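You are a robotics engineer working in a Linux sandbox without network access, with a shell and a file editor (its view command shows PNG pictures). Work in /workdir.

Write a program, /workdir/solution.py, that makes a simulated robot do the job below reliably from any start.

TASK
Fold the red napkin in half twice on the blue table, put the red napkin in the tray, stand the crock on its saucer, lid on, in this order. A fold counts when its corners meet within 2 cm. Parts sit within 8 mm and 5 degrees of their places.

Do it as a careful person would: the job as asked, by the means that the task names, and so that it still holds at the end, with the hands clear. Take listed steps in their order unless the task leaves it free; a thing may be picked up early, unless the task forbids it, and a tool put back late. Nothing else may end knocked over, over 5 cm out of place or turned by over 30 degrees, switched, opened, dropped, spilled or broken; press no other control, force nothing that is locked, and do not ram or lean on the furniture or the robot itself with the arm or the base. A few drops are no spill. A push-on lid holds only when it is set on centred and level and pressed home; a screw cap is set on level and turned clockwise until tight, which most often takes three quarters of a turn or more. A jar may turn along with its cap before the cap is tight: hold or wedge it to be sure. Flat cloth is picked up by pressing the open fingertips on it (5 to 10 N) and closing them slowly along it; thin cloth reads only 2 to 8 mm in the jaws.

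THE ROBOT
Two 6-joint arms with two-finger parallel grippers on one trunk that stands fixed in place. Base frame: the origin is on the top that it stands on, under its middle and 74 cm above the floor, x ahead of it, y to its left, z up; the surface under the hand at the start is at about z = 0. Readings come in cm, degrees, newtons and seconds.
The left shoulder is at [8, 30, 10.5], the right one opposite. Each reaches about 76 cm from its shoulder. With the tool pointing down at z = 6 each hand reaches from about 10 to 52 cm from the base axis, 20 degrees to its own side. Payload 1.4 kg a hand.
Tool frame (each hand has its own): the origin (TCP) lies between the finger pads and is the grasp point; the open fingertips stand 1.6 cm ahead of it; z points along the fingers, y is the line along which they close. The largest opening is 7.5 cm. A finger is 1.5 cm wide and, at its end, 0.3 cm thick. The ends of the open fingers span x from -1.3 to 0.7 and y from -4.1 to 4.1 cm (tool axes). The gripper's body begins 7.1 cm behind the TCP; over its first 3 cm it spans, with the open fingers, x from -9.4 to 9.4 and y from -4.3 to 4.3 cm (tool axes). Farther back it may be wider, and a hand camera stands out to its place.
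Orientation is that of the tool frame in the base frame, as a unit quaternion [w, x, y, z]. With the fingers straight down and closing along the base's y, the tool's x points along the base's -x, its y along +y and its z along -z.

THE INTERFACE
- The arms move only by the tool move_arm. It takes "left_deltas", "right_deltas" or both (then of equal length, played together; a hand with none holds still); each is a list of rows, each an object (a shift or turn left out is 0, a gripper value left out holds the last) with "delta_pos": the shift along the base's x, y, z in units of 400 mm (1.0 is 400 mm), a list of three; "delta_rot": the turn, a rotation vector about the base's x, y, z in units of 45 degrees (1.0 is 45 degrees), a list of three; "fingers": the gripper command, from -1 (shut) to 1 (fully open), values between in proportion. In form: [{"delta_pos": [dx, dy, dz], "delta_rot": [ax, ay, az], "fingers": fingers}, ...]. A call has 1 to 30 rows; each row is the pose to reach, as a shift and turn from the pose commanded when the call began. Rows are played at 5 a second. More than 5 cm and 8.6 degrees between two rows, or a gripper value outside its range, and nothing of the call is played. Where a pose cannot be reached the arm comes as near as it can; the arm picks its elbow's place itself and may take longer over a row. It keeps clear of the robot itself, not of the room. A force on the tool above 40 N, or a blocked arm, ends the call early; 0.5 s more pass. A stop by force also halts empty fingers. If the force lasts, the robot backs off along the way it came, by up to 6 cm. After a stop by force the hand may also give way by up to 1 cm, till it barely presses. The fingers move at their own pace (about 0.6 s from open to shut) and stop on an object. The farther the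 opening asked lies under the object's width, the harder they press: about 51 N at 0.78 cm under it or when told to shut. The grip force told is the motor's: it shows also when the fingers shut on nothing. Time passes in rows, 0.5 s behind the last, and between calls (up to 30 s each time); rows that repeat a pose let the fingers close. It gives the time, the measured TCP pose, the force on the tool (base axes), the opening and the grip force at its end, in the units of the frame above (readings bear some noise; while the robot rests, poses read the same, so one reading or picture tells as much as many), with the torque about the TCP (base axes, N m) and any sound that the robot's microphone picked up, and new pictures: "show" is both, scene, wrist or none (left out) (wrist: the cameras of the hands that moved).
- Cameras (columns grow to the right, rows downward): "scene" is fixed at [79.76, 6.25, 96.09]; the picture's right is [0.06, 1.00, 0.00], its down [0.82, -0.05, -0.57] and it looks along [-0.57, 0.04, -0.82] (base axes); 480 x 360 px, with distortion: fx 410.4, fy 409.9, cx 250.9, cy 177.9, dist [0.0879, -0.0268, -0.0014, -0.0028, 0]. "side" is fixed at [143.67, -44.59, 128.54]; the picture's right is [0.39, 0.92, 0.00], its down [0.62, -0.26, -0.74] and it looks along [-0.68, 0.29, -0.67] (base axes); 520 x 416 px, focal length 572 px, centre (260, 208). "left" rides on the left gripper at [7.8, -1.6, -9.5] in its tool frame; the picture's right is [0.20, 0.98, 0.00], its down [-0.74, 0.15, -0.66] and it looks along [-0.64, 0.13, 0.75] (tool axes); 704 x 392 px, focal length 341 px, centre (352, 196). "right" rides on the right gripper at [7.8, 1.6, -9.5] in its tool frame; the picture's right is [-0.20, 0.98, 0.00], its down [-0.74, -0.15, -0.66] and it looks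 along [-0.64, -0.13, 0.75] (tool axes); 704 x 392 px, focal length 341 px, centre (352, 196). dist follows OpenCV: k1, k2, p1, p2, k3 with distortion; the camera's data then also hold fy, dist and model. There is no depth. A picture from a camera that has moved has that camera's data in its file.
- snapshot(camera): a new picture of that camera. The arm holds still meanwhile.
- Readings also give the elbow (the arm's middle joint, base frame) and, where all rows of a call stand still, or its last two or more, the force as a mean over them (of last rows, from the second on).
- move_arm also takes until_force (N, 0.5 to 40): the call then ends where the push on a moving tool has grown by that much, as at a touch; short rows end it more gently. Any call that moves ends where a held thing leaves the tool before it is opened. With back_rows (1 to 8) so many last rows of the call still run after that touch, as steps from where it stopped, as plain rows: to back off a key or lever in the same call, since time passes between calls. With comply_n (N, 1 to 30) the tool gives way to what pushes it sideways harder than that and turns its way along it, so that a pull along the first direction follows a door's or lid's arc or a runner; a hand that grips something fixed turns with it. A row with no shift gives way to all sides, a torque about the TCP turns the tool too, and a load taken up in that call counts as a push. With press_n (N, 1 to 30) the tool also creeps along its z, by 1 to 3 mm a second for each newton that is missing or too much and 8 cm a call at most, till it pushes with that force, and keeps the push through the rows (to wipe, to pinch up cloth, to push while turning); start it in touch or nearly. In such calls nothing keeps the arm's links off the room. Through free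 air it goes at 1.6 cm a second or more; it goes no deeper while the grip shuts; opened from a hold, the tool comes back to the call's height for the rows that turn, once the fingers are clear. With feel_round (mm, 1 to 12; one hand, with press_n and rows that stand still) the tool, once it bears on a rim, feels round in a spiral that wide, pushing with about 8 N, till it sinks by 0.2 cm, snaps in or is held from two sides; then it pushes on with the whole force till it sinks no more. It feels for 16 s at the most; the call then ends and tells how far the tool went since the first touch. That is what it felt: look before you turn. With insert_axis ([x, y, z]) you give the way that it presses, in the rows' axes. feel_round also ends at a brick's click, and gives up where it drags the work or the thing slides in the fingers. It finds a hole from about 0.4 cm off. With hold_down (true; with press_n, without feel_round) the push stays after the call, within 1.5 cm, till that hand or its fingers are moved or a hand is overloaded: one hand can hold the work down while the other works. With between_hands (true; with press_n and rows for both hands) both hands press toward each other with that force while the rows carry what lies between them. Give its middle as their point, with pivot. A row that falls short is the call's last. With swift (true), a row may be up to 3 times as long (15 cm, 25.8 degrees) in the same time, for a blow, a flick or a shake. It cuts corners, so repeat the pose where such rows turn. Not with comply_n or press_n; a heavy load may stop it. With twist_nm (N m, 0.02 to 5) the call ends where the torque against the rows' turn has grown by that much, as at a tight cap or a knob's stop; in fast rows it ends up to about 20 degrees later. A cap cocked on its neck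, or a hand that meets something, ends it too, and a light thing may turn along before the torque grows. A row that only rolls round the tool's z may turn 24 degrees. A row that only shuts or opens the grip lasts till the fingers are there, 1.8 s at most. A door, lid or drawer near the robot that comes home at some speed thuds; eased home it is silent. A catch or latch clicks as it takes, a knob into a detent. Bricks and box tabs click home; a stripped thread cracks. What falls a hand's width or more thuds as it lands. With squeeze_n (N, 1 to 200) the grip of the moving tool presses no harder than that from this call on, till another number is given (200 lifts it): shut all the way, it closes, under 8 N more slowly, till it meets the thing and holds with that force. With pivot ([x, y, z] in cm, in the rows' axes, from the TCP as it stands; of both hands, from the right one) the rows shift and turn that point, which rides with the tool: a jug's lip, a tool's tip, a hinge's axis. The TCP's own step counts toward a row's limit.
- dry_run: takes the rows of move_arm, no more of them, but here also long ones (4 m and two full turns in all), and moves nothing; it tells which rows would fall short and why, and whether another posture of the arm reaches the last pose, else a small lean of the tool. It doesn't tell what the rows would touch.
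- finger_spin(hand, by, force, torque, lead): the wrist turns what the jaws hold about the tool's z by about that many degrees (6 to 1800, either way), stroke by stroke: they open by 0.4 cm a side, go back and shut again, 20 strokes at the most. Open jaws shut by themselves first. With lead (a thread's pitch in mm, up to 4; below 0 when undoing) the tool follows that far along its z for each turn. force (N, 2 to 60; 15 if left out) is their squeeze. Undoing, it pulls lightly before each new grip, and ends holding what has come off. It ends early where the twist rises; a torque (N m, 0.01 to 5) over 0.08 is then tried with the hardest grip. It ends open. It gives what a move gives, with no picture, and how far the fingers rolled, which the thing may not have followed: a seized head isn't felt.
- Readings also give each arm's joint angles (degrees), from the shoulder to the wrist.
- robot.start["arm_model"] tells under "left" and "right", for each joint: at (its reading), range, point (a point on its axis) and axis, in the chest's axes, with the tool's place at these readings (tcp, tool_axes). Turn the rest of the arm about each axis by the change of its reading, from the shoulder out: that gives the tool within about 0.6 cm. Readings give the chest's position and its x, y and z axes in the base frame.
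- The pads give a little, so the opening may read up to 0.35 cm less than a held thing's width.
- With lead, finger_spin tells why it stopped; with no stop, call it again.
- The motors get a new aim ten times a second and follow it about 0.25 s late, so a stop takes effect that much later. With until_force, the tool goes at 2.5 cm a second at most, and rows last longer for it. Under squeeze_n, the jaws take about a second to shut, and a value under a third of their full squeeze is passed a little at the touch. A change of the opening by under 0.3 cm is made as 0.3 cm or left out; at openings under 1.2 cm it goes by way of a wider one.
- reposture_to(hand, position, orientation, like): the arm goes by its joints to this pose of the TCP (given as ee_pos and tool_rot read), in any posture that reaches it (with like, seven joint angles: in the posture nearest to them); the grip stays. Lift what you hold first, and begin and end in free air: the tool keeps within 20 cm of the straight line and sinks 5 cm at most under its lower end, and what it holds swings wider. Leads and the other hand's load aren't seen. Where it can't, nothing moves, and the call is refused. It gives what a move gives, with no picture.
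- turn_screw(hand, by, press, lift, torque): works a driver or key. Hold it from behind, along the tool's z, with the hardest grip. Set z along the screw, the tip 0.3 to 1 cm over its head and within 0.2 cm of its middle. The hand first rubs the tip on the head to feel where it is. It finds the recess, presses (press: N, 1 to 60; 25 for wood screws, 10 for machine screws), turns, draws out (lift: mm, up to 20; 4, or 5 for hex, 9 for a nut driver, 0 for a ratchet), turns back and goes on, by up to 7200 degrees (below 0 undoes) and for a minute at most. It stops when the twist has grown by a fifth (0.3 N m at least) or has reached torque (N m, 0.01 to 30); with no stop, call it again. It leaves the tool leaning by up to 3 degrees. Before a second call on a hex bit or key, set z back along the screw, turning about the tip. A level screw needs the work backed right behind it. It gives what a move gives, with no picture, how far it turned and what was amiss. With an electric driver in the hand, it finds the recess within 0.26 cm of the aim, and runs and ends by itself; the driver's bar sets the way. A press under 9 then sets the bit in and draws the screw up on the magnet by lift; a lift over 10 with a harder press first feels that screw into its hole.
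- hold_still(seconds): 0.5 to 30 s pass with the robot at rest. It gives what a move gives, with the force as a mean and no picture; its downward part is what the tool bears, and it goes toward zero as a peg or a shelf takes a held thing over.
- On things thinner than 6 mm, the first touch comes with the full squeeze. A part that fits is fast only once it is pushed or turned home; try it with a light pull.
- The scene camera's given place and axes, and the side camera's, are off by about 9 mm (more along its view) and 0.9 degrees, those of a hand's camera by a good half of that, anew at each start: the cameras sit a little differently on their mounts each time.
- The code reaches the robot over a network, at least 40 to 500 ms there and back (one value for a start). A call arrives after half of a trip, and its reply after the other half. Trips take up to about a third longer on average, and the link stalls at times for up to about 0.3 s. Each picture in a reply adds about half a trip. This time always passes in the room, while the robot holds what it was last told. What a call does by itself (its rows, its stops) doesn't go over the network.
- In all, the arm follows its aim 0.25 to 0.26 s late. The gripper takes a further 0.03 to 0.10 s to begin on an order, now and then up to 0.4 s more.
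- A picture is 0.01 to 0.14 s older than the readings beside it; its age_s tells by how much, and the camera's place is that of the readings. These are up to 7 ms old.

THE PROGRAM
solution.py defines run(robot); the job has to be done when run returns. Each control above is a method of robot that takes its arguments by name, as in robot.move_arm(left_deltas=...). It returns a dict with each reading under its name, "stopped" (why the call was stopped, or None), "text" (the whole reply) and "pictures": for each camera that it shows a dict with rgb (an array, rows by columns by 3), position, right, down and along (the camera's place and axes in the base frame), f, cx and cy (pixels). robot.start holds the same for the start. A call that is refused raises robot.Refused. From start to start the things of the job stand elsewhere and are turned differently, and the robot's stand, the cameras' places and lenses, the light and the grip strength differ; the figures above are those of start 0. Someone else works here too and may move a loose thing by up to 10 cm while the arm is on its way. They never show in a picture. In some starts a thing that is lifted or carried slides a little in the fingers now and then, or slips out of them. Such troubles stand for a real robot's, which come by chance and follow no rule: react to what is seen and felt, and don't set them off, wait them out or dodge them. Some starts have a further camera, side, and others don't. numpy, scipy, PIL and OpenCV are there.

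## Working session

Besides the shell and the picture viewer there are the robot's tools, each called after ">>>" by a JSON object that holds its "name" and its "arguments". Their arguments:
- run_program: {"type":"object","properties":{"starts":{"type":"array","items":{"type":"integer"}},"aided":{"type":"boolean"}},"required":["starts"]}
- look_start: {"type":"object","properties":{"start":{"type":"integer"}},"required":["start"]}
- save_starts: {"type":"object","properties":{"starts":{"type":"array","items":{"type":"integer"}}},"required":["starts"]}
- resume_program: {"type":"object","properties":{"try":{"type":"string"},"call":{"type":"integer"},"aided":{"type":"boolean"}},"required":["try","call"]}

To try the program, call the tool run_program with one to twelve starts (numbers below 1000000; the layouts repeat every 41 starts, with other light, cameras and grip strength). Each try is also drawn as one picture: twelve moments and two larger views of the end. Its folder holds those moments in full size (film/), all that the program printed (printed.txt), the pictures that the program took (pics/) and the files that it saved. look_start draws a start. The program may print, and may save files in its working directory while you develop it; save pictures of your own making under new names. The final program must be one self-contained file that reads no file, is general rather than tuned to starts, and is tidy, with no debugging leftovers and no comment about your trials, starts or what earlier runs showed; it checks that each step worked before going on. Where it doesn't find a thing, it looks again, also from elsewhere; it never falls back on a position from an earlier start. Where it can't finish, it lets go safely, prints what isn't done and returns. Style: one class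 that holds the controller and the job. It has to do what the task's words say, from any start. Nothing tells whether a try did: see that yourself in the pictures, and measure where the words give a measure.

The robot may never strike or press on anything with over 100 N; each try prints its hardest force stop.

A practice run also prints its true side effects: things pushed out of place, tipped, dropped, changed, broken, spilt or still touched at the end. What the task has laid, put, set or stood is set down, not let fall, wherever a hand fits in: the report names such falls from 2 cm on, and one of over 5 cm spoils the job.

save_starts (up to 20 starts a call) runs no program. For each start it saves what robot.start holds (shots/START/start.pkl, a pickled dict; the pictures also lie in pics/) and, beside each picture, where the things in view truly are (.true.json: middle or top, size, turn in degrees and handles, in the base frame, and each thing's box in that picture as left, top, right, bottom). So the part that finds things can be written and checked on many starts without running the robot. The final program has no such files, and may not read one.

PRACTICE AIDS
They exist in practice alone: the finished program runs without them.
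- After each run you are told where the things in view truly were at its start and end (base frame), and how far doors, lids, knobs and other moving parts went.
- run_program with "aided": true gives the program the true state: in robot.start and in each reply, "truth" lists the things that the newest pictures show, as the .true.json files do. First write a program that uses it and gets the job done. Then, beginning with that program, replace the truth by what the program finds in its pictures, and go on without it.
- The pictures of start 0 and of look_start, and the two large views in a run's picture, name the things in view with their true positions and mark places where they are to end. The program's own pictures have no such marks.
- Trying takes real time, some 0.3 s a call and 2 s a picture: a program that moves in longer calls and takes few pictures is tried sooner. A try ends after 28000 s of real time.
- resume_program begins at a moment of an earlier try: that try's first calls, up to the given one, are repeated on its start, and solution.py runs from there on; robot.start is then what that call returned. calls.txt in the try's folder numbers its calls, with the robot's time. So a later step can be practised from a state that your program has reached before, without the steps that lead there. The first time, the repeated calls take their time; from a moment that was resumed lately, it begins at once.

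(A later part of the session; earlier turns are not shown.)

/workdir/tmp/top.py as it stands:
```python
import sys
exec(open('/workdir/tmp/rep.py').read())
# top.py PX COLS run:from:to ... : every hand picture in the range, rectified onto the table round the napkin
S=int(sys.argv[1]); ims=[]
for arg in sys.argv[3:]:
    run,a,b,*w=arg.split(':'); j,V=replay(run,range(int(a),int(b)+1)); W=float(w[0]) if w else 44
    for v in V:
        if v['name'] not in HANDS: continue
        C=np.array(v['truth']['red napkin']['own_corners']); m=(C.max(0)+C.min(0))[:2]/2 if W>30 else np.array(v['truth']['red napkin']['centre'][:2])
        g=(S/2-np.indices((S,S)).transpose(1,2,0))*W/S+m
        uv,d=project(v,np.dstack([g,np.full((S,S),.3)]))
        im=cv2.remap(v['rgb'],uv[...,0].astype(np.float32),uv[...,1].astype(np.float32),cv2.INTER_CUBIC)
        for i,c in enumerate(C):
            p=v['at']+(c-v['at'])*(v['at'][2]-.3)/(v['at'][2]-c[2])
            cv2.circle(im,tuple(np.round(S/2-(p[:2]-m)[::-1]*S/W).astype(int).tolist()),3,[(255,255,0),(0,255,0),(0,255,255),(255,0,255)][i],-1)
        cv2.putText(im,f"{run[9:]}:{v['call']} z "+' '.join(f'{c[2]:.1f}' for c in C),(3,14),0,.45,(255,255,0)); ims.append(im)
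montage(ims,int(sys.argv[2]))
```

View /workdir/tmp/m.png

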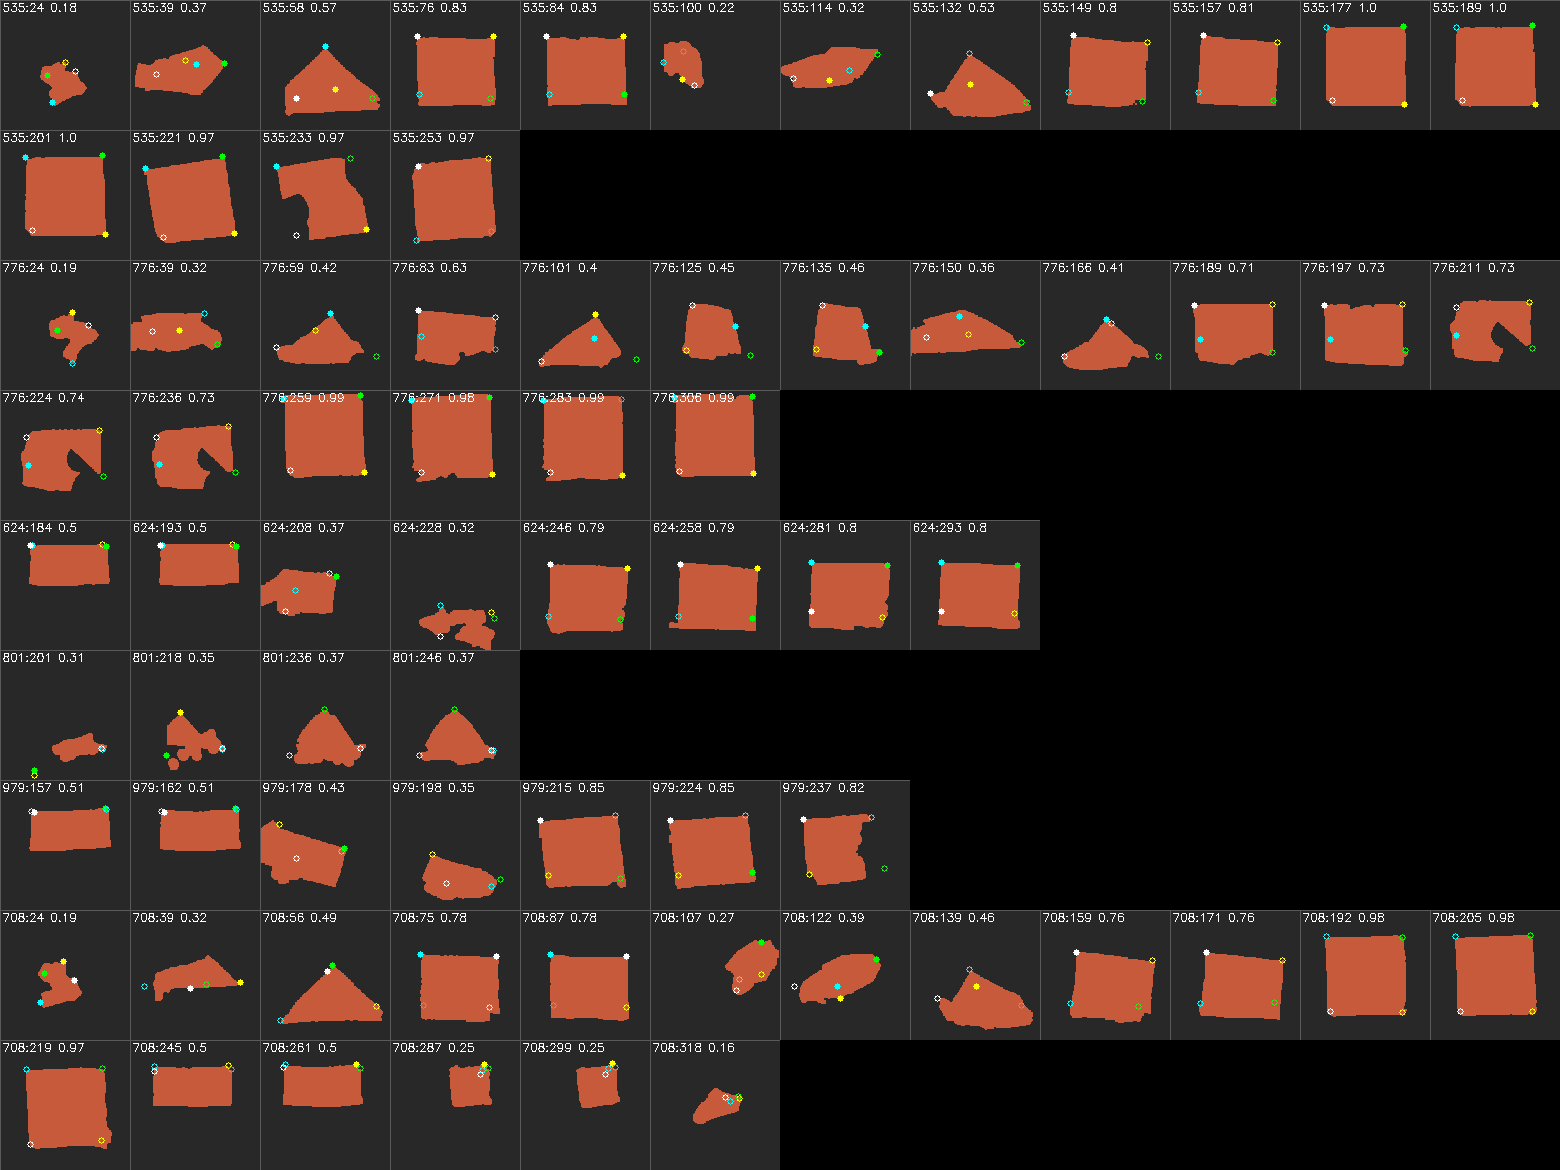

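```bash
cd /workdir; f(){ grep -v "^\[[0-9]* [0-9]*s\] *nap" runs/017_start$1/log.txt | awk -v a=$2 -v b=$3 '{n=substr($1,2)+0} n>=a && n<=b' | cut -c1-210; }; f 535 84 100; echo; f 535 170 260; echo; f 776 255 320
```

```text
[84 143s]  map area 827 box [[43.9, 28.4], [17.0, 27.9], [17.8, -3.7], [43.9, -2.5]] sides [26.86 31.64 26.12 30.91] blunt [0.76 0.19 0.19 0.6 ] ragged 0.62
[84 143s]  > take_side {r:([42.7, -1.4]) l:([42.6, 27.3])}
[90 158s]   pinch right [42.7, -1.4] at [42.76 -0.94  0.15] op 4.0 y [-0.8, 0.6, 0.0] z [0.0, 0.1, -1.0] w 0.19 corner 0 at 1.1
[90 158s]   pinch left [42.6, 27.3] at [42.14 26.97 -0.06] op 4.0 y [0.7, 0.7, -0.0] z [-0.0, -0.0, -1.0] w 0.15 corner 3 at 0.8
[90 158s]  > lay_out
[93 164s]      ! move_arm ['stopped in row 7 (right hand): the held thing left the tool; the commanded pose is now the measured one']
[93 167s]   X lay_out the napkin slipped out of the fingers
[93 167s]  X spread the napkin slipped out of the fingers
[93 167s] Unfinished('the napkin slipped out of the fingers')
[93 167s] > put_down
[94 170s]  let_go {'left': '[28.0, 22.9, 3.6]', 'right': '[27.8, 1.7, 3.5]'}
[97 175s] > spread
[100 177s]  map area 215 box [[42.1, 33.2], [25.6, 33.2], [23.6, 17.5], [42.6, 19.6]] sides [16.49 15.89 19.1  13.67] blunt [0.79 3.85 1.47 3.2 ] ragged 4.89
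[100 177s]  > draw_out shape215

[177 333s]  map area 994 box [[48.0, 28.6], [16.6, 28.6], [16.6, -3.1], [48.5, -3.1]] sides [31.34 31.75 31.85 31.75] blunt [0.63 2.13 0.18 0.82] ragged 0.62
[177 333s]  > smooth [[48.0, 28.6], [16.6, 28.6], [16.6, -3.1], [48.5, -3.1]] (0 3)
[189 353s]  map area 977 box [[48.1, 28.5], [16.5, 29.0], [17.0, -3.3], [48.1, -2.0]] sides [31.6  32.25 31.17 30.51] blunt [1.   2.12 0.38 0.27] ragged 0.63
[189 353s]  > smooth [[48.1, 28.5], [16.5, 29.0], [17.0, -3.3], [48.1, -2.0]] (0)
[201 372s]  map area 976 box [[48.1, 28.5], [16.6, 29.0], [17.0, -3.2], [48.1, -2.1]] sides [31.58 32.2  31.12 30.56] blunt [1.01 2.24 0.32 0.34] ragged 0.62
[201 372s]  > take_side {r:([17.9, -2.3]) l:([18.9, 26.8])}
[207 387s]   pinch right [17.9, -2.3] at [18.66 -1.2   0.16] op 4.0 y [-0.7, -0.7, -0.0] z [0.0, 0.0, -1.0] w 0.23 corner 0 at 0.4
[207 387s]   pinch left [18.9, 26.8] at [19.87 26.25  0.15] op 4.0 y [0.9, -0.5, 0.0] z [0.0, -0.0, -1.0] w 0.19 corner 3 at 1.1
[207 387s]  > lay_out
[213 406s]  let_go {'left': '[18.8, 26.6, 1.6]', 'right': '[19.3, -1.1, 2.0]'}
[221 415s]  map area 970 box [[43.1, 33.0], [13.4, 28.1], [17.1, -3.2], [48.1, 1.2]] sides [30.1  31.57 31.23 32.18] blunt [0.17 2.33 0.8  0.43] ragged 0.83
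[221 415s]  > take_side {r:([46.9, 2.1]) l:([42.6, 32.2])}
[227 426s]   pinch right [46.9, 2.1] at [46.81  2.22  0.3 ] op 4.0 y [-0.8, 0.6, 0.0] z [0.1, 0.2, -1.0] w 0.15 corner 1 at 0.9
[227 426s]   pinch left [42.6, 32.2] at [43.54 32.79  1.89] op 4.0 y [0.6, 0.8, -0.0] z [-0.0, -0.0, -1.0] w 0.0 corner 2 at 2.8
[227 426s]   let_go {'left': '[42.3, 32.4, 2.2]'}
[228 426s]      moved tray [33.0, 45.1, 1.1] [33.1, 45.9, 1.1] tilt 0
[233 432s]   map area 748 box [[44.1, 32.3], [14.0, 27.3], [18.5, -4.5], [49.1, 1.8]] sides [30.51 32.12 31.23 30.9 ] blunt [0.38 7.89 1.   4.03] ragged 9.81
[239 447s]   pinch left [43.3, 31.2] at [43.01 31.24 -0.11] op 4.0 y [1.0, 0.0, -0.0] z [-0.0, -0.0, -1.0] w 0.19 corner 2 at 1.1
[239 447s]  > lay_out
[245 466s]  let_go {'left': '[19.1, 27.2, 1.8]', 'right': '[19.0, -2.1, 1.9]'}
[253 475s]  map area 975 box [[45.2, 30.5], [14.5, 28.2], [16.8, -3.3], [48.4, -0.9]] sides [30.78 31.57 31.61 31.51] blunt [2.27 0.23 1.36 1.18] ragged 0.86
[253 475s]  > take_side {r:([18.4, -1.5]) l:([15.3, 27.3])}
[259 486s]   pinch right [18.4, -1.5] at [18.88 -0.54  0.19] op 4.0 y [-0.6, -0.8, -0.0] z [0.0, 0.0, -1.0] w 0.19 corner 1 at 1.7
[259 486s]   pinch left [15.3, 27.3] at [15.37 27.11  0.67] op 4.0 y [-0.8, 0.7, -0.0] z [-0.2, -0.3, -0.9] w 0.0 corner 2 at 4.3
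[259 486s]   let_go {'left': '[15.5, 27.1, 2.6]'}

[259 393s]  map area 1014 box [[54.3, 50.9], [21.7, 50.0], [22.7, 18.4], [55.0, 20.1]] sides [32.61 31.6  32.37 30.81] blunt [0.36 1.4  0.47 1.02] ragged 0.97
[259 393s]  > take_side {r:([23.7, 19.5]) l:([23.4, 48.3])}
[265 407s]   pinch right [23.7, 19.5] at [24.12 19.48  0.49] op 4.0 y [-0.7, -0.7, -0.1] z [-0.3, 0.4, -0.9] w 0.0 corner 0 at 3.3
[265 407s]   pinch left [23.4, 48.3] at [23.58 48.11  0.17] op 4.0 y [-0.7, 0.7, -0.0] z [0.0, -0.0, -1.0] w 0.17 corner 3 at 0.3
[265 407s]   let_go {'right': '[24.2, 19.0, 2.8]'}
[271 412s]   map area 1027 box [[53.4, 51.8], [20.1, 51.2], [21.9, 19.4], [55.2, 20.5]] sides [33.34 31.83 33.26 31.3 ] blunt [0.39 1.26 0.42 1.  ] ragged 2.42
[277 425s]   pinch right [23.1, 20.3] at [23.54 20.6   0.38] op 4.0 y [-0.7, -0.7, -0.1] z [-0.2, 0.3, -0.9] w 0.0 corner 0 at 2.7
[277 425s]   let_go {'right': '[23.4, 20.0, 2.3]'}
[283 430s]   map area 1024 box [[53.1, 51.1], [20.3, 51.1], [21.2, 19.3], [54.3, 19.9]] sides [32.85 31.82 33.02 31.22] blunt [0.42 1.14 0.81 1.01] ragged 1.81
[291 445s]   pinch right [22.7, 20.7] at [23.04 20.67  0.48] op 5.0 y [-0.8, -0.6, -0.1] z [-0.2, 0.4, -0.9] w 0.13 corner 0 at 0.6
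[291 445s]  > lay_out
[296 456s]  let_go {'left': '[24.2, 48.1, 1.4]', 'right': '[24.3, 20.3, 2.9]'}
[306 467s]  map area 1008 box [[54.6, 50.1], [22.1, 50.1], [22.1, 18.5], [54.6, 19.5]] sides [32.5  31.6  32.52 30.58] blunt [0.4  1.19 0.78 1.3 ] ragged 1.12
[306 467s]  > take_side {r:([23.4, 19.7]) l:([23.9, 49.0])}
[313 484s]   pinch right [23.4, 19.7] at [24.19 19.82  0.53] op 4.0 y [-0.7, -0.7, -0.1] z [-0.3, 0.4, -0.9] w 0.0 corner 0 at 3.6
[313 484s]   pinch left [23.9, 49.0] at [24.08 48.91  0.14] op 4.0 y [-0.6, 0.8, -0.0] z [0.0, -0.0, -1.0] w 0.17 corner 3 at 0.7
[313 484s]   let_go {'right': '[24.0, 19.5, 3.0]'}
[316 487s] > put_down
[318 491s]  let_go {'left': '[23.8, 48.5, 1.4]'}
```

```bash
cd /workdir; f(){ grep -v "^\[[0-9]* [0-9]*s\] *nap" runs/017_start$1/log.txt | awk -v a=$2 -v b=$3 '{n=substr($1,2)+0} n>=a && n<=b' | cut -c1-210; }; f 801 150 260; echo; f 657 95 135; grep -n "zone" runs/017_start{801,657,776,535}/log.txt
```

```text
[151 273s]  map area 490 box [[47.4, 23.4], [31.1, 23.0], [34.1, -9.2], [49.2, -6.6]] sides [16.36 32.33 15.32 30.06] blunt [0.47 0.92 0.83 0.6 ] ragged 0.66
[151 273s]  > draw_out shape490
[158 297s]   pinch left [35.5, -8.5] at [35.57 -8.29  0.28] op 4.0 y [0.5, 0.9, 0.0] z [0.2, -0.1, -1.0] w 0.22 corner 1 at 11.7
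[166 314s]   map area 432 box [[31.9, 40.7], [14.6, 34.8], [28.9, -0.7], [42.8, 8.2]] sides [18.23 38.33 16.6  34.26] blunt [1.36 9.   2.04 0.27] ragged 8.14
[171 329s]   pinch right [30.5, 1.7] at [30.63  2.73  0.33] op 4.0 y [0.3, 1.0, 0.0] z [0.0, 0.0, -1.0] w 0.22 corner 3 at 0.9
[171 329s]  > open_out
[171 329s]   > lay_out
[177 344s]   let_go {'left': '[20.5, 25.3, 3.5]'}
[183 352s]   map area 260 box [[21.5, 21.2], [12.7, 16.4], [18.2, -12.1], [31.5, -5.5]] sides [10.06 29.04 14.88 28.56] blunt [1.49 2.7  1.89 4.7 ] ragged 4.06
[189 368s]   pinch left [22.1, 18.3] at [21.55 18.25  0.24] op 4.0 y [0.9, 0.5, -0.0] z [-0.0, -0.0, -1.0] w 0.25 corner 1 at 2.3
[189 368s]   > lay_out
[195 383s]   let_go {'left': '[19.8, 23.7, 1.6]'}
[201 390s]   map area 134 box [[21.8, 14.9], [14.4, 12.9], [20.4, -8.3], [28.4, -6.1]] sides [ 7.62 22.    8.26 22.01] blunt [0.98 3.   1.02 4.57] ragged 3.57
[207 403s]   pinch left [21.2, 13.0] at [21.2  12.75  0.27] op 4.0 y [0.3, 1.0, -0.0] z [-0.0, -0.0, -1.0] w 0.17 corner 1 at 11.2
[207 403s]   > lay_out
[212 416s]   let_go {'left': '[20.6, 16.9, 1.9]'}
[218 422s]   map area 248 box [[25.7, 24.7], [11.6, 19.0], [20.5, -2.9], [39.8, 9.2]] sides [15.21 23.62 22.73 20.95] blunt [4.42 0.81 0.26 7.72] ragged 7.32
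[224 435s]   pinch left [33.0, 14.4] at [33.33 14.36 -0.03] op 4.0 y [1.0, -0.2, -0.0] z [-0.0, 0.0, -1.0] w 0.14 corner 0 at 0.2
[224 435s]   > lay_out
[230 450s]   let_go {'left': '[19.7, 23.3, 1.3]'}
[236 457s]   map area 387 box [[37.6, 10.3], [15.2, 27.5], [13.9, -1.7], [21.3, -7.2]] sides [28.29 29.28  9.17 23.95] blunt [1.96 6.32 0.2  0.09] ragged 3.33
[236 457s]   let_go {'right': '[20.1, -5.7, 1.9]'}
[246 474s]  map area 376 box [[37.8, 9.8], [19.4, 24.4], [3.3, 8.2], [17.8, -8.0]] sides [23.47 22.87 21.77 26.8 ] blunt [ 2.1   1.74 11.24  1.09] ragged 7.90
[246 474s]  > draw_out shape376
[253 492s]   pinch left [19.0, -6.0] at [18.99 -5.91  0.42] op 4.0 y [0.0, 1.0, 0.0] z [0.0, 0.0, -1.0] w 0.17 corner 3 at 1.0
[256 502s] > put_down
[259 506s]  let_go {'left': '[28.3, 19.6, 2.9]'}

[98 161s]   pinch left [42.5, -13.2] at [ 42.83 -13.99   0.97] op 4.0 y [0.7, 0.7, -0.1] z [0.3, -0.3, -0.9] w 0.0 corner 0 at 3.7
[98 161s]   pinch right [42.5, -42.3] at [ 42.75 -42.13   0.  ] op 4.0 y [0.7, -0.7, -0.0] z [-0.0, 0.0, -1.0] w 0.21 corner 3 at 0.1
[98 161s]   let_go {'left': '[42.2, -13.2, 2.5]'}
[106 172s]   map area 488 box [[45.6, -13.2], [17.6, -12.3], [15.4, -51.9], [45.1, -45.1]] sides [28.05 39.73 30.52 31.9 ] blunt [ 0.77  0.73 21.21  2.81] ragged 13.04
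[111 181s]   pinch left [44.1, -14.2] at [ 44.25 -14.7    1.06] op 4.0 y [0.7, 0.7, -0.1] z [0.3, -0.4, -0.9] w 0.16 corner 0 at 1.6
[111 181s]  > lay_out
[116 193s]  let_go {'left': '[23.2, -14.0, 2.4]', 'right': '[25.8, -42.5, 1.4]'}
[117 193s]     ! move_arm ["left hand out of reach, approached as far as the arm can: row 1 (row 1: the arm can't take that pose from this posture; short by 0.0 cm and 4.0 degrees)"]
[124 202s]  map area 970 box [[50.4, -8.3], [19.9, -12.5], [24.3, -44.1], [55.2, -38.7]] sides [30.75 31.97 31.36 30.74] blunt [0.57 1.09 1.09 0.74] ragged 0.56
[124 202s]  X spread a place is out of reach
[124 202s] Unfinished('a place is out of reach')
[124 202s] > put_down
[128 208s] > spread
[135 216s]  map area 988 box [[50.5, -7.7], [20.2, -12.6], [24.4, -44.4], [55.3, -39.4]] sides [30.67 32.14 31.31 32.06] blunt [0.74 1.49 1.2  0.7 ] ragged 0.75
[135 216s]  > smooth [[50.5, -7.7], [20.2, -12.6], [24.4, -44.4], [55.3, -39.4]] (0 3)
runs/017_start801/log.txt:3:[21 32s] zone [33.5  8.5  0. ] 0.0 left ()
runs/017_start657/log.txt:3:[21 24s] zone [ 32.  -27.5   0. ] 5.0 right ()
runs/017_start776/log.txt:3:[21 20s] zone [30. 34.  0.] 0.0 left ()
runs/017_start535/log.txt:3:[21 30s] zone [32.5 12.5  0. ] 0.0 left ()
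```

```bash
cd /workdir; for s in 492 577 624 657 708 801 827 888 931 979; do echo "== $s"; grep -E "variant|PAIRS|FOLD|TRAY|OVER|RELEASE" runs/017_start$s/log.txt | cut -c1-200 | sed 's/  */ /g; s/, /,/g'; done
```

```text
== 492
[135 212s] variant 1 0.9 3 drag
[143 231s] OVER 2 ends [[53.4,28.3],[53.4,-2.6]] true [[52.4,28.3],[52.2,-2.6]] {'left': '[23.8,27.1,2.1]','right': '[23.1,-0.9,1.5]'} w [0.24,0.16]
[151 238s] RELEASE {'left': '[50.7,26.9,0.9]','right': '[50.8,-0.7,0.9]'} lean [16,29]
[151 238s] PAIRS held [-1.5,-1.5,0.9] b[0.1,0.0] z1.3 [-1.2,2.0,0.6] b[-0.2,-0.1] z0.1
[165 258s] PAIRS lies [-0.4,-1.1,1.0] b[1.3,-3.1] z0.1 [-0.0,1.0,1.4] b[2.9,-3.5] z0.1
[179 277s] PAIRS lies [0.4,-0.7,0.6] b[1.1,-3.3] z0.1 [0.2,0.7,1.0] b[3.8,-2.6] z0.1
[179 277s] FOLD1 (1.2,30.3)
[188 294s] OVER 1 ends [[57.2,-4.8],[41.0,-7.2]] true [[55.7,-3.0],[55.5,-3.7]] {'left': '[45.5,24.0,1.3]'} w [0.3]
[195 301s] RELEASE {'left': '[48.6,-1.5,0.9]'} lean [28]
[195 301s] PAIRS held [-4.2,-0.9,3.4] b[0.0,0.0] z1.2 [-5.0,-1.1,0.4] b[0.0,0.0] z0.1
[209 318s] PAIRS lies [0.0,0.4,0.4] b[0.2,0.3] z0.3 [-1.6,-1.0,0.8] b[0.0,0.1] z0.1
[222 335s] PAIRS lies [-0.2,0.6,0.7] b[-0.7,0.9] z0.3 [-1.5,-0.9,0.8] b[-0.9,0.7] z0.1
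[222 335s] FOLD2 (2.0,2.2)
[238 367s] PAIRS lies [-0.3,0.1,0.7] b[-38.9,-7.2] z1.0 [-1.8,-0.7,0.9] b[-39.4,-7.3] z0.7
[238 367s] TRAY (1.8,2.1) [38.0,43.3,1.1] [38.0,45.0,1.1]
== 577
[131 200s] variant 1 2.3 0 hang
[139 215s] OVER 2 ends [[50.0,22.0],[46.7,-8.8]] true [[49.3,22.4],[46.1,-8.5]] {'left': '[21.5,23.8,2.7]','right': '[17.9,-4.0,3.1]'} w [0.23,0.15]
[147 223s] RELEASE {'left': '[45.7,20.8,2.3]','right': '[42.8,-7.0,2.3]'} lean [18,22]
[147 223s] PAIRS held [-2.4,-2.2,2.7] b[-0.1,-0.1] z0.3 [-2.3,1.2,4.0] b[-0.1,-0.1] z0.1
[157 235s] PAIRS lies [-1.0,-1.2,0.1] b[0.0,-0.2] z0.1 [-0.8,-0.3,0.5] b[0.0,-0.2] z0.1
[172 255s] PAIRS lies [0.2,-0.6,0.0] b[-0.3,-0.4] z0.1 [-0.6,-0.6,0.0] b[-0.3,0.3] z0.1
[172 255s] FOLD1 (0.9,30.9)
[182 277s] OVER 1 ends [[45.7,-9.0],[29.9,-7.4]] true [[45.7,-7.2],[45.0,-7.6]] {'left': '[40.9,21.2,1.3]'} w [0.38]
[189 284s] RELEASE {'left': '[38.4,-4.0,2.6]'} lean [23]
[189 284s] PAIRS held [-5.3,-1.5,4.6] b[0.1,0.1] z0.1 [-6.5,-0.9,4.4] b[0.3,0.0] z0.1
[197 293s] PAIRS lies [1.1,-0.1,0.9] b[0.2,0.1] z0.1 [0.4,0.9,0.9] b[0.3,0.1] z0.1
[208 308s] PAIRS lies [1.2,0.1,0.6] b[-0.5,-0.4] z0.1 [0.5,0.8,0.7] b[-0.4,-0.4] z0.1
[208 308s] FOLD2 (0.9,1.3)
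[226 343s] PAIRS lies [1.6,-3.5,0.0] b[-50.2,-6.8] z0.7 [2.3,-3.4,0.0] b[-49.7,-7.6] z0.7
[226 343s] TRAY (2.1,5.8) [35.0,39.4,2.0] [33.0,40.0,1.1]
== 624
[138 224s] variant 0 2.3 3 hang
[146 238s] OVER 2 ends [[54.2,14.5],[53.2,-16.4]] true [[53.3,14.1],[52.5,-16.6]] {'left': '[24.5,13.3,1.8]','right': '[23.7,-14.4,1.9]'} w [0.16,0.16]
[154 245s] RELEASE {'left': '[51.1,12.7,2.2]','right': '[51.9,-14.4,1.8]'} lean [21,20]
[154 245s] PAIRS held [-2.4,-0.8,2.7] b[0.1,-0.1] z0.1 [-0.7,2.5,1.4] b[-0.2,-0.2] z0.1
[168 265s] PAIRS lies [-0.4,0.5,0.0] b[0.1,-0.1] z0.1 [0.6,1.9,1.7] b[-0.1,-0.2] z0.1
[184 288s] PAIRS lies [-0.1,0.6,0.0] b[0.2,-0.7] z0.1 [1.0,1.5,1.4] b[0.4,0.2] z0.1
[184 288s] FOLD1 (2.3,30.4)
== 657
[146 234s] variant 0 0.9 0 drag
[154 248s] OVER 2 ends [[51.0,-9.1],[56.0,-39.3]] true [[51.0,-10.1],[54.8,-39.9]] {'left': '[22.9,-14.5,2.4]','right': '[26.4,-42.3,1.6]'} w [0.16,0.16]
[162 255s] RELEASE {'left': '[47.4,-12.2,1.2]','right': '[51.8,-39.2,0.7]'} lean [39,11]
[162 255s] PAIRS held [-3.9,-1.2,1.7] b[0.9,-0.3] z0.8 [-2.9,1.2,1.0] b[0.3,-0.0] z0.1
[174 271s] PAIRS lies [-1.9,0.2,-0.2] b[1.7,1.1] z0.6 [-1.3,0.8,0.1] b[0.3,0.9] z0.1
[191 293s] PAIRS lies [-0.7,-0.0,0.1] b[1.8,0.5] z0.1 [-1.2,0.9,0.1] b[0.5,1.0] z0.1
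[191 293s] FOLD1 (1.5,29.5)
[200 312s] OVER 1 ends [[54.9,-39.2],[39.7,-40.7]] true [[54.9,-38.1],[53.7,-37.3]] {'right': '[45.6,-10.8,1.9]'} w [0.35]
[206 318s] RELEASE {'right': '[46.8,-35.3,1.3]'} lean [30]
[206 318s] PAIRS held [-4.2,-1.5,3.2] b[0.0,0.0] z0.1 [-3.8,-0.8,3.3] b[0.0,0.0] z0.2
[212 324s] PAIRS lies [0.2,-1.2,1.1] b[0.0,0.0] z0.1 [0.6,-0.2,0.9] b[0.0,0.0] z0.2
[221 337s] PAIRS lies [0.3,-1.0,0.5] b[-0.7,0.4] z0.1 [1.0,0.2,0.5] b[-0.9,0.2] z0.2
[221 337s] FOLD2 (1.5,1.7)
[240 373s] PAIRS lies [-0.0,-1.6,1.0] b[-36.1,-4.7] z0.7 [-0.7,-0.3,0.4] b[-35.8,-4.7] z0.8
[240 373s] TRAY (1.4,2.0) [39.3,4.8,1.0] [38.0,5.0,1.1]
== 708
[205 395s] variant 1 0.9 0 drag
[225 425s] OVER 2 ends [[53.3,16.4],[54.6,-14.2]] true [[52.2,15.9],[52.3,-14.6]] {'left': '[23.3,13.3,1.7]','right': '[24.5,-14.6,3.0]'} w [0.17,0.14]
[233 434s] RELEASE {'left': '[50.1,14.8,0.6]','right': '[51.7,-12.7,0.7]'} lean [18,22]
[233 434s] PAIRS held [-3.0,-0.7,1.3] b[1.2,0.1] z0.4 [-0.2,1.4,0.9] b[-0.1,0.2] z1.0
[245 452s] PAIRS lies [-2.1,0.0,0.6] b[1.6,0.6] z0.5 [1.6,1.2,0.0] b[0.1,0.2] z0.8
[261 478s] PAIRS lies [-1.1,0.8,0.4] b[2.1,-0.0] z0.4 [1.8,1.3,-0.6] b[0.6,0.7] z0.8
[261 478s] FOLD1 (2.3,30.6)
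[270 502s] OVER 1 ends [[54.3,-13.4],[37.6,-14.4]] true [[54.2,-11.8],[52.5,-13.1]] {'left': '[45.7,15.3,1.3]'} w [0.22]
[277 510s] RELEASE {'left': '[45.6,-9.8,1.2]'} lean [31]
[277 510s] PAIRS held [-2.1,-3.0,3.0] b[-0.0,0.4] z0.2 [-3.4,-3.7,3.5] b[0.1,0.5] z0.8
[287 522s] PAIRS lies [-1.2,-2.6,2.3] b[-0.0,0.4] z0.2 [-3.3,-2.6,3.4] b[0.1,0.5] z0.8
[299 541s] PAIRS lies [-1.4,-2.3,1.9] b[-1.1,0.7] z0.1 [-4.1,-2.7,1.4] b[-1.0,0.8] z0.9
[299 541s] FOLD2 (2.4,5.5)
[318 581s] PAIRS lies [-3.6,-1.3,-1.9] b[-33.9,-13.2] z2.6 [-5.4,-0.2,-1.6] b[-35.6,-10.8] z2.3
== 801
[103 191s] variant 1 2.3 0 hang
[111 208s] OVER 2 ends [[48.8,24.2],[49.6,-7.2]] true [[47.7,23.6],[48.3,-7.1]] {'left': '[19.2,21.3,3.0]','right': '[21.1,-6.1,3.1]'} w [0.17,0.2]
[119 218s] RELEASE {'left': '[45.0,22.0,2.3]','right': '[45.2,-5.1,2.3]'} lean [20,19]
[119 218s] PAIRS held [-2.6,-1.6,2.3] b[-0.1,0.1] z0.1 [-2.3,2.2,3.0] b[0.5,-0.1] z0.9
[131 239s] PAIRS lies [0.4,-0.4,0.6] b[-0.1,0.1] z0.1 [-0.7,0.6,-0.1] b[0.6,-0.1] z0.6
[146 266s] PAIRS lies [0.5,-0.3,0.6] b[-0.6,-0.5] z0.1 [-0.3,0.5,0.1] b[0.7,0.4] z0.2
[146 266s] FOLD1 (0.8,29.9)
== 827
[151 316s] variant 1 0.9 0 drag
[159 338s] OVER 2 ends [[52.8,33.1],[53.2,1.9]] true [[50.6,32.9],[52.0,1.8]] {'left': '[22.4,31.5,1.9]','right': '[23.2,3.3,1.2]'} w [0.13,0.19]
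[167 348s] RELEASE {'left': '[48.3,31.5,1.5]','right': '[48.8,3.7,0.7]'} lean [20,30]
[167 348s] PAIRS held [-2.2,-0.6,2.7] b[0.0,0.0] z0.1 [-4.1,0.5,2.0] b[0.2,0.1] z0.1
[179 370s] PAIRS lies [-0.3,-0.8,0.5] b[0.2,0.2] z0.1 [-2.3,-0.2,0.1] b[1.3,-0.2] z0.1
[196 402s] PAIRS lies [0.0,-0.7,0.5] b[-0.3,-0.2] z0.1 [-2.0,-0.4,0.0] b[1.9,0.8] z0.1
[196 402s] FOLD1 (2.0,30.5)
[204 423s] OVER 1 ends [[53.6,2.7],[37.6,0.1]] true [[53.9,2.5],[51.9,2.2]] {'left': '[42.4,31.1,1.5]'} w [0.16]
[211 432s] RELEASE {'left': '[45.5,3.7,1.2]'} lean [23]
[211 432s] PAIRS held [-16.8,1.3,0.4] b[0.0,0.2] z0.1 [-4.7,-1.5,4.4] b[0.2,0.2] z0.1
[221 448s] PAIRS lies [-16.8,1.3,0.7] b[0.0,0.2] z0.1 [-1.8,-1.6,2.3] b[0.1,0.3] z0.1
[237 476s] PAIRS lies [-16.8,0.1,0.7] b[-0.9,1.4] z0.1 [-1.5,-1.4,0.2] b[-0.6,1.6] z0.1
[237 476s] FOLD2 (16.0,17.3)
== 888
[119 184s] variant 0 0.9 3 drag
[127 202s] OVER 2 ends [[49.5,24.7],[50.4,-5.6]] true [[48.9,24.2],[48.3,-5.8]] {'left': '[21.0,22.9,2.2]','right': '[20.3,-4.8,1.8]'} w [0.19,0.17]
[135 209s] RELEASE {'left': '[45.3,22.9,1.0]','right': '[46.6,-4.7,0.9]'} lean [20,23]
[135 209s] PAIRS held [-2.9,-1.6,1.5] b[0.1,-0.0] z0.1 [-2.4,1.0,-0.3] b[0.5,-0.1] z0.8
[149 227s] PAIRS lies [-1.7,-1.3,0.2] b[0.3,-1.4] z0.1 [-0.6,0.0,0.5] b[2.7,-2.1] z0.8
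[166 251s] PAIRS lies [-1.6,-1.1,0.2] b[-0.0,-1.9] z0.1 [-0.3,-0.4,0.2] b[3.0,-1.0] z0.8
[166 251s] FOLD1 (2.0,29.6)
[265 404s] variant 1 0.9 0 drag
[273 422s] OVER 2 ends [[49.7,25.4],[50.8,-5.4]] true [[49.1,25.5],[49.2,-5.1]] {'left': '[20.5,23.7,2.2]','right': '[21.3,-4.3,1.8]'} w [0.17,0.19]
[281 429s] RELEASE {'left': '[46.8,24.2,0.9]','right': '[47.5,-3.6,0.7]'} lean [19,22]
[281 429s] PAIRS held [-2.1,-1.7,0.6] b[0.2,-0.0] z0.3 [-1.9,1.2,1.2] b[0.4,0.1] z0.4
[293 445s] PAIRS lies [-0.5,-0.8,1.4] b[0.2,-0.2] z0.5 [-1.4,0.9,0.8] b[1.0,-0.6] z0.4
[310 469s] PAIRS lies [0.2,-0.2,0.6] b[-0.2,-0.6] z0.5 [-0.6,0.9,0.2] b[1.1,0.2] z0.6
[310 469s] FOLD1 (1.1,29.8)
[318 485s] OVER 1 ends [[50.5,-5.1],[34.8,-6.6]] true [[49.9,-4.3],[49.3,-3.3]] {'left': '[41.0,23.5,1.2]'} w [0.42]
[325 491s] RELEASE {'left': '[42.1,-1.5,1.0]'} lean [21]
[325 491s] PAIRS held [-4.9,-1.5,4.6] b[0.0,0.0] z0.6 [-4.9,-1.5,3.2] b[0.0,0.0] z0.8
[335 501s] PAIRS lies [-0.2,-0.1,1.3] b[0.0,0.0] z0.6 [-0.6,-0.8,2.6] b[0.2,0.1] z0.5
[347 517s] PAIRS lies [0.1,0.1,0.6] b[-0.7,0.5] z0.3 [-0.5,-0.1,1.4] b[0.3,1.0] z0.4
[347 517s] FOLD2 (1.1,1.6)
[365 549s] PAIRS lies [-0.1,-0.9,0.6] b[-35.9,-7.3] z0.9 [-2.1,-0.2,1.0] b[-34.9,-7.0] z1.0
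[365 549s] TRAY (2.1,2.4) [33.5,39.2,1.0] [33.0,40.0,1.1]
== 931
[153 247s] variant 1 2.3 3 hang
[161 266s] OVER 2 ends [[47.2,9.1],[49.0,-21.6]] true [[46.4,8.1],[46.6,-22.2]] {'left': '[18.4,4.8,1.6]','right': '[19.1,-22.7,2.1]'} w [0.17,0.14]
[169 273s] RELEASE {'left': '[42.8,6.2,2.3]','right': '[45.5,-21.0,2.4]'} lean [21,20]
[169 273s] PAIRS held [-3.5,-0.9,4.5] b[0.2,0.1] z0.1 [-1.3,1.0,2.3] b[0.1,-0.0] z0.1
[181 288s] PAIRS lies [-1.1,0.8,0.5] b[0.3,0.1] z0.1 [1.8,0.7,0.3] b[0.2,-0.2] z0.1
[195 308s] PAIRS lies [-0.7,1.0,0.3] b[-0.2,-0.4] z0.1 [2.2,0.8,0.0] b[-0.2,0.2] z0.1
[195 308s] FOLD1 (2.3,30.6)
[205 330s] OVER 1 ends [[45.7,9.0],[30.2,8.2]] true [[45.3,7.2],[46.2,6.5]] {'right': '[40.3,-21.2,1.4]'} w [0.22]
[212 337s] RELEASE {'right': '[37.9,3.9,2.2]'} lean [21]
[212 337s] PAIRS held [-2.6,4.7,4.3] b[0.2,-0.2] z0.5 [-2.1,3.3,6.7] b[0.2,-0.2] z0.1
[224 351s] PAIRS lies [-0.3,2.8,1.2] b[0.2,-0.4] z0.4 [2.8,1.4,1.0] b[0.2,-0.3] z0.1
[237 368s] PAIRS lies [-0.2,2.9,1.1] b[-0.7,0.3] z0.4 [2.8,1.2,0.9] b[-0.6,0.5] z0.1
[237 368s] FOLD2 (3.4,3.9)
[259 415s] PAIRS lies [-7.1,-3.5,-1.9] b[74.9,4.7] z2.6 [-7.6,-13.4,-2.3] b[77.0,11.3] z3.0
== 979
[117 228s] variant 0 2.3 0 hang
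[125 250s] OVER 2 ends [[48.6,24.8],[49.0,-6.4]] true [[47.7,24.4],[47.7,-6.2]] {'left': '[19.7,23.6,2.2]','right': '[19.6,-4.6,2.0]'} w [0.21,0.15]
[133 259s] RELEASE {'left': '[44.8,22.9,2.3]','right': '[45.1,-5.2,2.0]'} lean [21,21]
[133 259s] PAIRS held [-2.3,-1.1,2.7] b[-0.1,-0.6] z0.4 [-3.7,1.7,1.4] b[0.8,-0.6] z0.1
[143 275s] PAIRS lies [-0.4,-1.2,0.1] b[0.0,-0.9] z0.1 [-1.5,1.0,1.6] b[0.9,-0.8] z0.1
[157 297s] PAIRS lies [-0.6,-1.4,-0.2] b[-0.5,-1.3] z0.4 [-0.6,-0.3,1.3] b[0.7,-0.3] z0.1
[157 297s] FOLD1 (1.5,29.9)
```

```bash
cd /workdir; ls; ls dev dev_bak014 runs | head -150 | tr '\n' ' '; echo; cat dev_bak014/p6*.py | head -120
```

```text
__pycache__
dev
dev_bak014
dev_bak015
dev_bak016
dev_bak017
pics
runs
shots
solution.py
start0
tmp
dev: a_core.py b_exp.py build.sh dev_tail.py main.py p1_geom.py p2_vision.py p3_cloth.py p4_base.py p5_spread.py p6_fold.py p7_crock.py p8_job.py res.py x1.py x10.py x11.py x2.py x3.py x4.py x5.py x6.py x7.py x8.py x9.py xh.py  dev_bak014: a_core.py b_exp.py build.sh dev_tail.py main.py p1_geom.py p2_vision.py p3_cloth.py p4_base.py p5_spread.py p6_fold.py p7_crock.py p8_job.py res.py x1.py x2.py x3.py x4.py x5.py x6.py x7.py x8.py xh.py  runs: 003_start0 004_start0 005_start0 006_start0 006_start12 006_start13 006_start7 007_start0 007_start10 007_start6 007_start9 009_start0 009_start1 009_start100 009_start13 009_start18 009_start20 009_start21 009_start22 009_start25 009_start34 009_start59 009_start6 010_start0 010_start1 010_start11 010_start13 010_start18 010_start2 010_start21 010_start22 010_start3 010_start34 010_start4 010_start5 011_start0 011_start1 011_start11 011_start13 011_start18 011_start2 011_start21 011_start22 011_start3 011_start34 011_start4 011_start5 012_start5 013_start5 014_start0 014_start1 014_start11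 014_start13 014_start19 014_start2 014_start22 014_start29 014_start3 014_start5 014_start6 014_start9 015_start0 015_start128 015_start173 015_start216 015_start259 015_start309 015_start329 015_start375 015_start429 015_start43 015_start480 015_start85 016_start0 016_start128 016_start173 016_start216 016_start259 016_start309 016_start329 016_start375 016_start429 016_start43 016_start480 016_start85 017_start492 017_start535 017_start577 017_start624 017_start657 017_start708 017_start776 017_start801 017_start827 017_start888 017_start931 

    # ------------------------------------------------------------ folding

    OPENING, SLANT = 5.0, 30

    def crease_grips(self, box):
        """Both hands' grips at the ends of the flat napkin's middle line; or None."""
        left, right = (box[0] + box[1]) / 2, (box[2] + box[3]) / 2
        along = unit(left - right)
        across = vec(along[1], -along[0])
        return self.stances({"left": left - 2 * along, "right": right + 2 * along}, {h: across for h in HANDS}, self.OPENING, 0)

    def trail(self, ends, way):
        """Lift the doubled napkin till it hangs, then lower it along a way so that it lies flat behind the fingertips."""
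        hang = SIDE / 2 + 3
        upright, slanted = {}, {}
        for hand, end in ends.items():
            radial, roll = heading(end[:2] - BASE[hand]), heading(self.pose(hand)[1][:, 1]) - 90
            roll = wrap(roll - heading(self.tip(hand)[:2] - BASE[hand]))
            yaws = [wrap(heading(way) + side - radial) for side in (-90, 90)]
            yaw = radial + min(yaws, key=lambda y: abs(y - roll) + 1000 * (abs(y) > 108))
            upright[hand], slanted[hand] = tool(yaw), tool(yaw, self.SLANT, heading(-way))
        shift = self.leeway([(h, p + 3 * UP - 4 * slanted[h][:, 2], slanted[h]) for h, p in ends.items()])
        ends = {h: p + shift for h, p in ends.items()}
        self.carry({h: [self.tip(h) * (1, 1, 0) + (hang + 1) * UP] for h in ends}, {h: self.pose(h)[1] for h in ends}, step=3.0)
        self.carry({h: [p - (hang + 2) * way + hang * UP] for h, p in ends.items()}, upright, step=3.0, rest=3)
        self.carry({h: [p - (hang + 2) * way * s + (1.4 + (hang - 1.4) * s ** 1.15) * UP for s in (0.75, 0.5, 0.25, 0)]
                    for h, p in ends.items()}, slanted, step=2.2)
        self.let_go(list(ends), 3.0)

    def folded(self, middle, ahead, length, height):
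        """The corners of the folded napkin, if it is as neat as it should be."""
        shape = self.map_napkin(HANDS, ring(middle, 0.4 * length + 4, height), sharp=6.0)
        box = corners(shape, ahead)
        if not self.is_neat(shape, box, length):
            raise Unfinished("the napkin's corners do not meet")
        return box

    def is_neat(self, shape, box, length):
        return np.abs(sides(box) - (SIDE / 2, length, SIDE / 2, length)).max() < 1.3 and ragged(shape, box) < 1.0

    def fold_once(self, grips):
        """Lift the flat napkin by its middle line and lay it down doubled; its corners then."""
        self.swing(REST)
        spots = self.pinch(grips, self.OPENING, within=0.15)
        span = np.linalg.norm(spots["left"] - spots["right"])
        self.trail({h: self.at(-5, span / 2, 0, h) for h in HANDS}, -self.axes[:, 0])
        return self.folded(self.middle, self.axes[:, 0], SIDE, 0.6)

    def fold_again(self, box):
        """The same across the first fold, with one hand; the corners then, the new crease between the near two."""
        hand = self.near
        self.swing({self.far: REST[self.far]})
        along = unit(box[0] + box[1] - box[2] - box[3])
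        R = self.stance(hand, box.mean(0), along, self.OPENING + 1, askew=0, leaning=10)
        if R is None:
            raise Unfinished("the napkin's middle is out of reach")
        side = self.axes[:, 1] * np.sign((self.places["tray"][:2] - self.middle[:2]) @ self.axes[:2, 1])
        taker = self.nearer_hand("tray")
        for way, aside in ((side, 0 if hand == taker else 5), (side, 7.5), (-self.axes[:, 0], 7.5), (self.axes[:, 0], 7.5)):
            middle = self.middle + aside * side
            if self.stance(taker, (middle + 4 * way)[:2], way, 6.0, REST[OTHER[taker]], askew=0) is not None:
                break
        self.pinch({hand: (box.mean(0), R)}, self.OPENING + 1, within=0.15)
        self.trail({hand: middle + 6 * way}, way)
        return self.folded(middle, -way, SIDE / 2, 1.0)

    def in_tray(self, box):
        return distance_to("tray", self.places["tray"], box).max() < -1.2

    def to_tray(self, box):
        """Take the folded napkin by its last crease and lay it in the middle of the tray."""
        hand = self.nearer_hand("tray")
        self.swing({OTHER[hand]: REST[OTHER[hand]]})
        for _ in range(3):
            tray = self.locate("tray", hand)
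            along = unit(box[0] + box[3] - box[1] - box[2])
            point = (box[1] + box[2]) / 2 + 1.5 * along
            R = self.stance(hand, point, along, 6.0, askew=10, leaning=10)
            if R is None:
                raise Unfinished("the folded napkin is out of reach")
            self.pinch({hand: (point, R)}, 6.0)
            middle = vec(*tray[:2], self.level(tray))
            way = min((turn(UP, tray[2] + 90 * k)[:, 0] for k in range(4)), key=lambda w: w[:2] @ (tray[:2] - BASE[hand]))
            if self.holds(hand):
                self.trail({hand: middle + 5.5 * way}, way)
                box = self.folded(middle, -way, SIDE / 2, 1.6)
            else:
                box = self.folded(box.mean(0), along, SIDE / 2, 1.0)
            if self.in_tray(box):
                return
        raise Unfinished("the napkin did not get into the tray")
```

```bash
cd /workdir; for r in 014 015 016; do echo "== $r"; for d in runs/${r}_*; do echo -n "${d#runs/}: "; grep -hE "FOLD|TRAY" $d/log.txt | sed 's/\[[0-9]* [0-9]*s\] *//' | cut -c1-60 | tr '\n' ';'; echo; done; done; ls runs/017_start577 runs/017_start577/film | head -40
```

```text
== 014
014_start0: 
014_start1: 
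014_start11: 
014_start13: 
014_start19: 
014_start2: 
014_start22: 
014_start29: 
014_start3: 
014_start5: 
014_start6: 
014_start9: 
== 015
015_start0: 
015_start128: 
015_start173: 
015_start216: FOLD1 (np.float64(1.8), np.float64(31.9));FOLD2 (np.float64(15.4), np.float64(16.0));
015_start259: 
015_start309: 
015_start329: 
015_start375: 
015_start429: 
015_start43: 
015_start480: 
015_start85: 
== 016
016_start0: FOLD1 (5.2, 31.0);FOLD2 (2.7, 4.8);
016_start128: 
016_start173: FOLD1 (5.0, 31.4);
016_start216: FOLD1 (2.6, 31.0);FOLD2 (2.6, 3.3);TRAY (2.6, 3.5) [37.8, 35.2, 1.0] [38.0, 35.0, 1.1];
016_start259: FOLD1 (3.7, 31.9);FOLD2 (4.1, 5.8);TRAY (3.8, 4.7) [38.7, 48.7, 1.3] [38.0, 50.0, 1.1];
016_start309: 
016_start329: FOLD1 (5.1, 31.0);FOLD2 (4.8, 6.9);
016_start375: 
016_start429: 
016_start43: FOLD1 (3.9, 33.0);FOLD2 (4.8, 5.4);TRAY (4.9, 5.3) [33.4, 45.6, 1.0] [33.0, 45.0, 1.1];
016_start480: 
016_start85: FOLD1 (4.3, 32.9);FOLD2 (5.1, 5.7);
runs/017_start577:
calls.txt
film
film.png
log.txt
pics
printed.txt
solution.py
trace.pkl

runs/017_start577/film:
00_0s.png
01_29s.png
02_61s.png
03_81s.png
04_115s.png
05_160s.png
06_204s.png
07_257s.png
08_306s.png
09_352s.png
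10_389s.png
11_431s.png
```

```bash
cd /workdir; rm -f tmp/m.png; python3 tmp/top.py 500 3 017_start577:148:172:40 017_start624:170:184:40 2>&1 | tail -3; python3 -c "
import cv2; print(cv2.imread('/workdir/tmp/m.png').shape)"
```

```text
(2000, 1500, 3)
```

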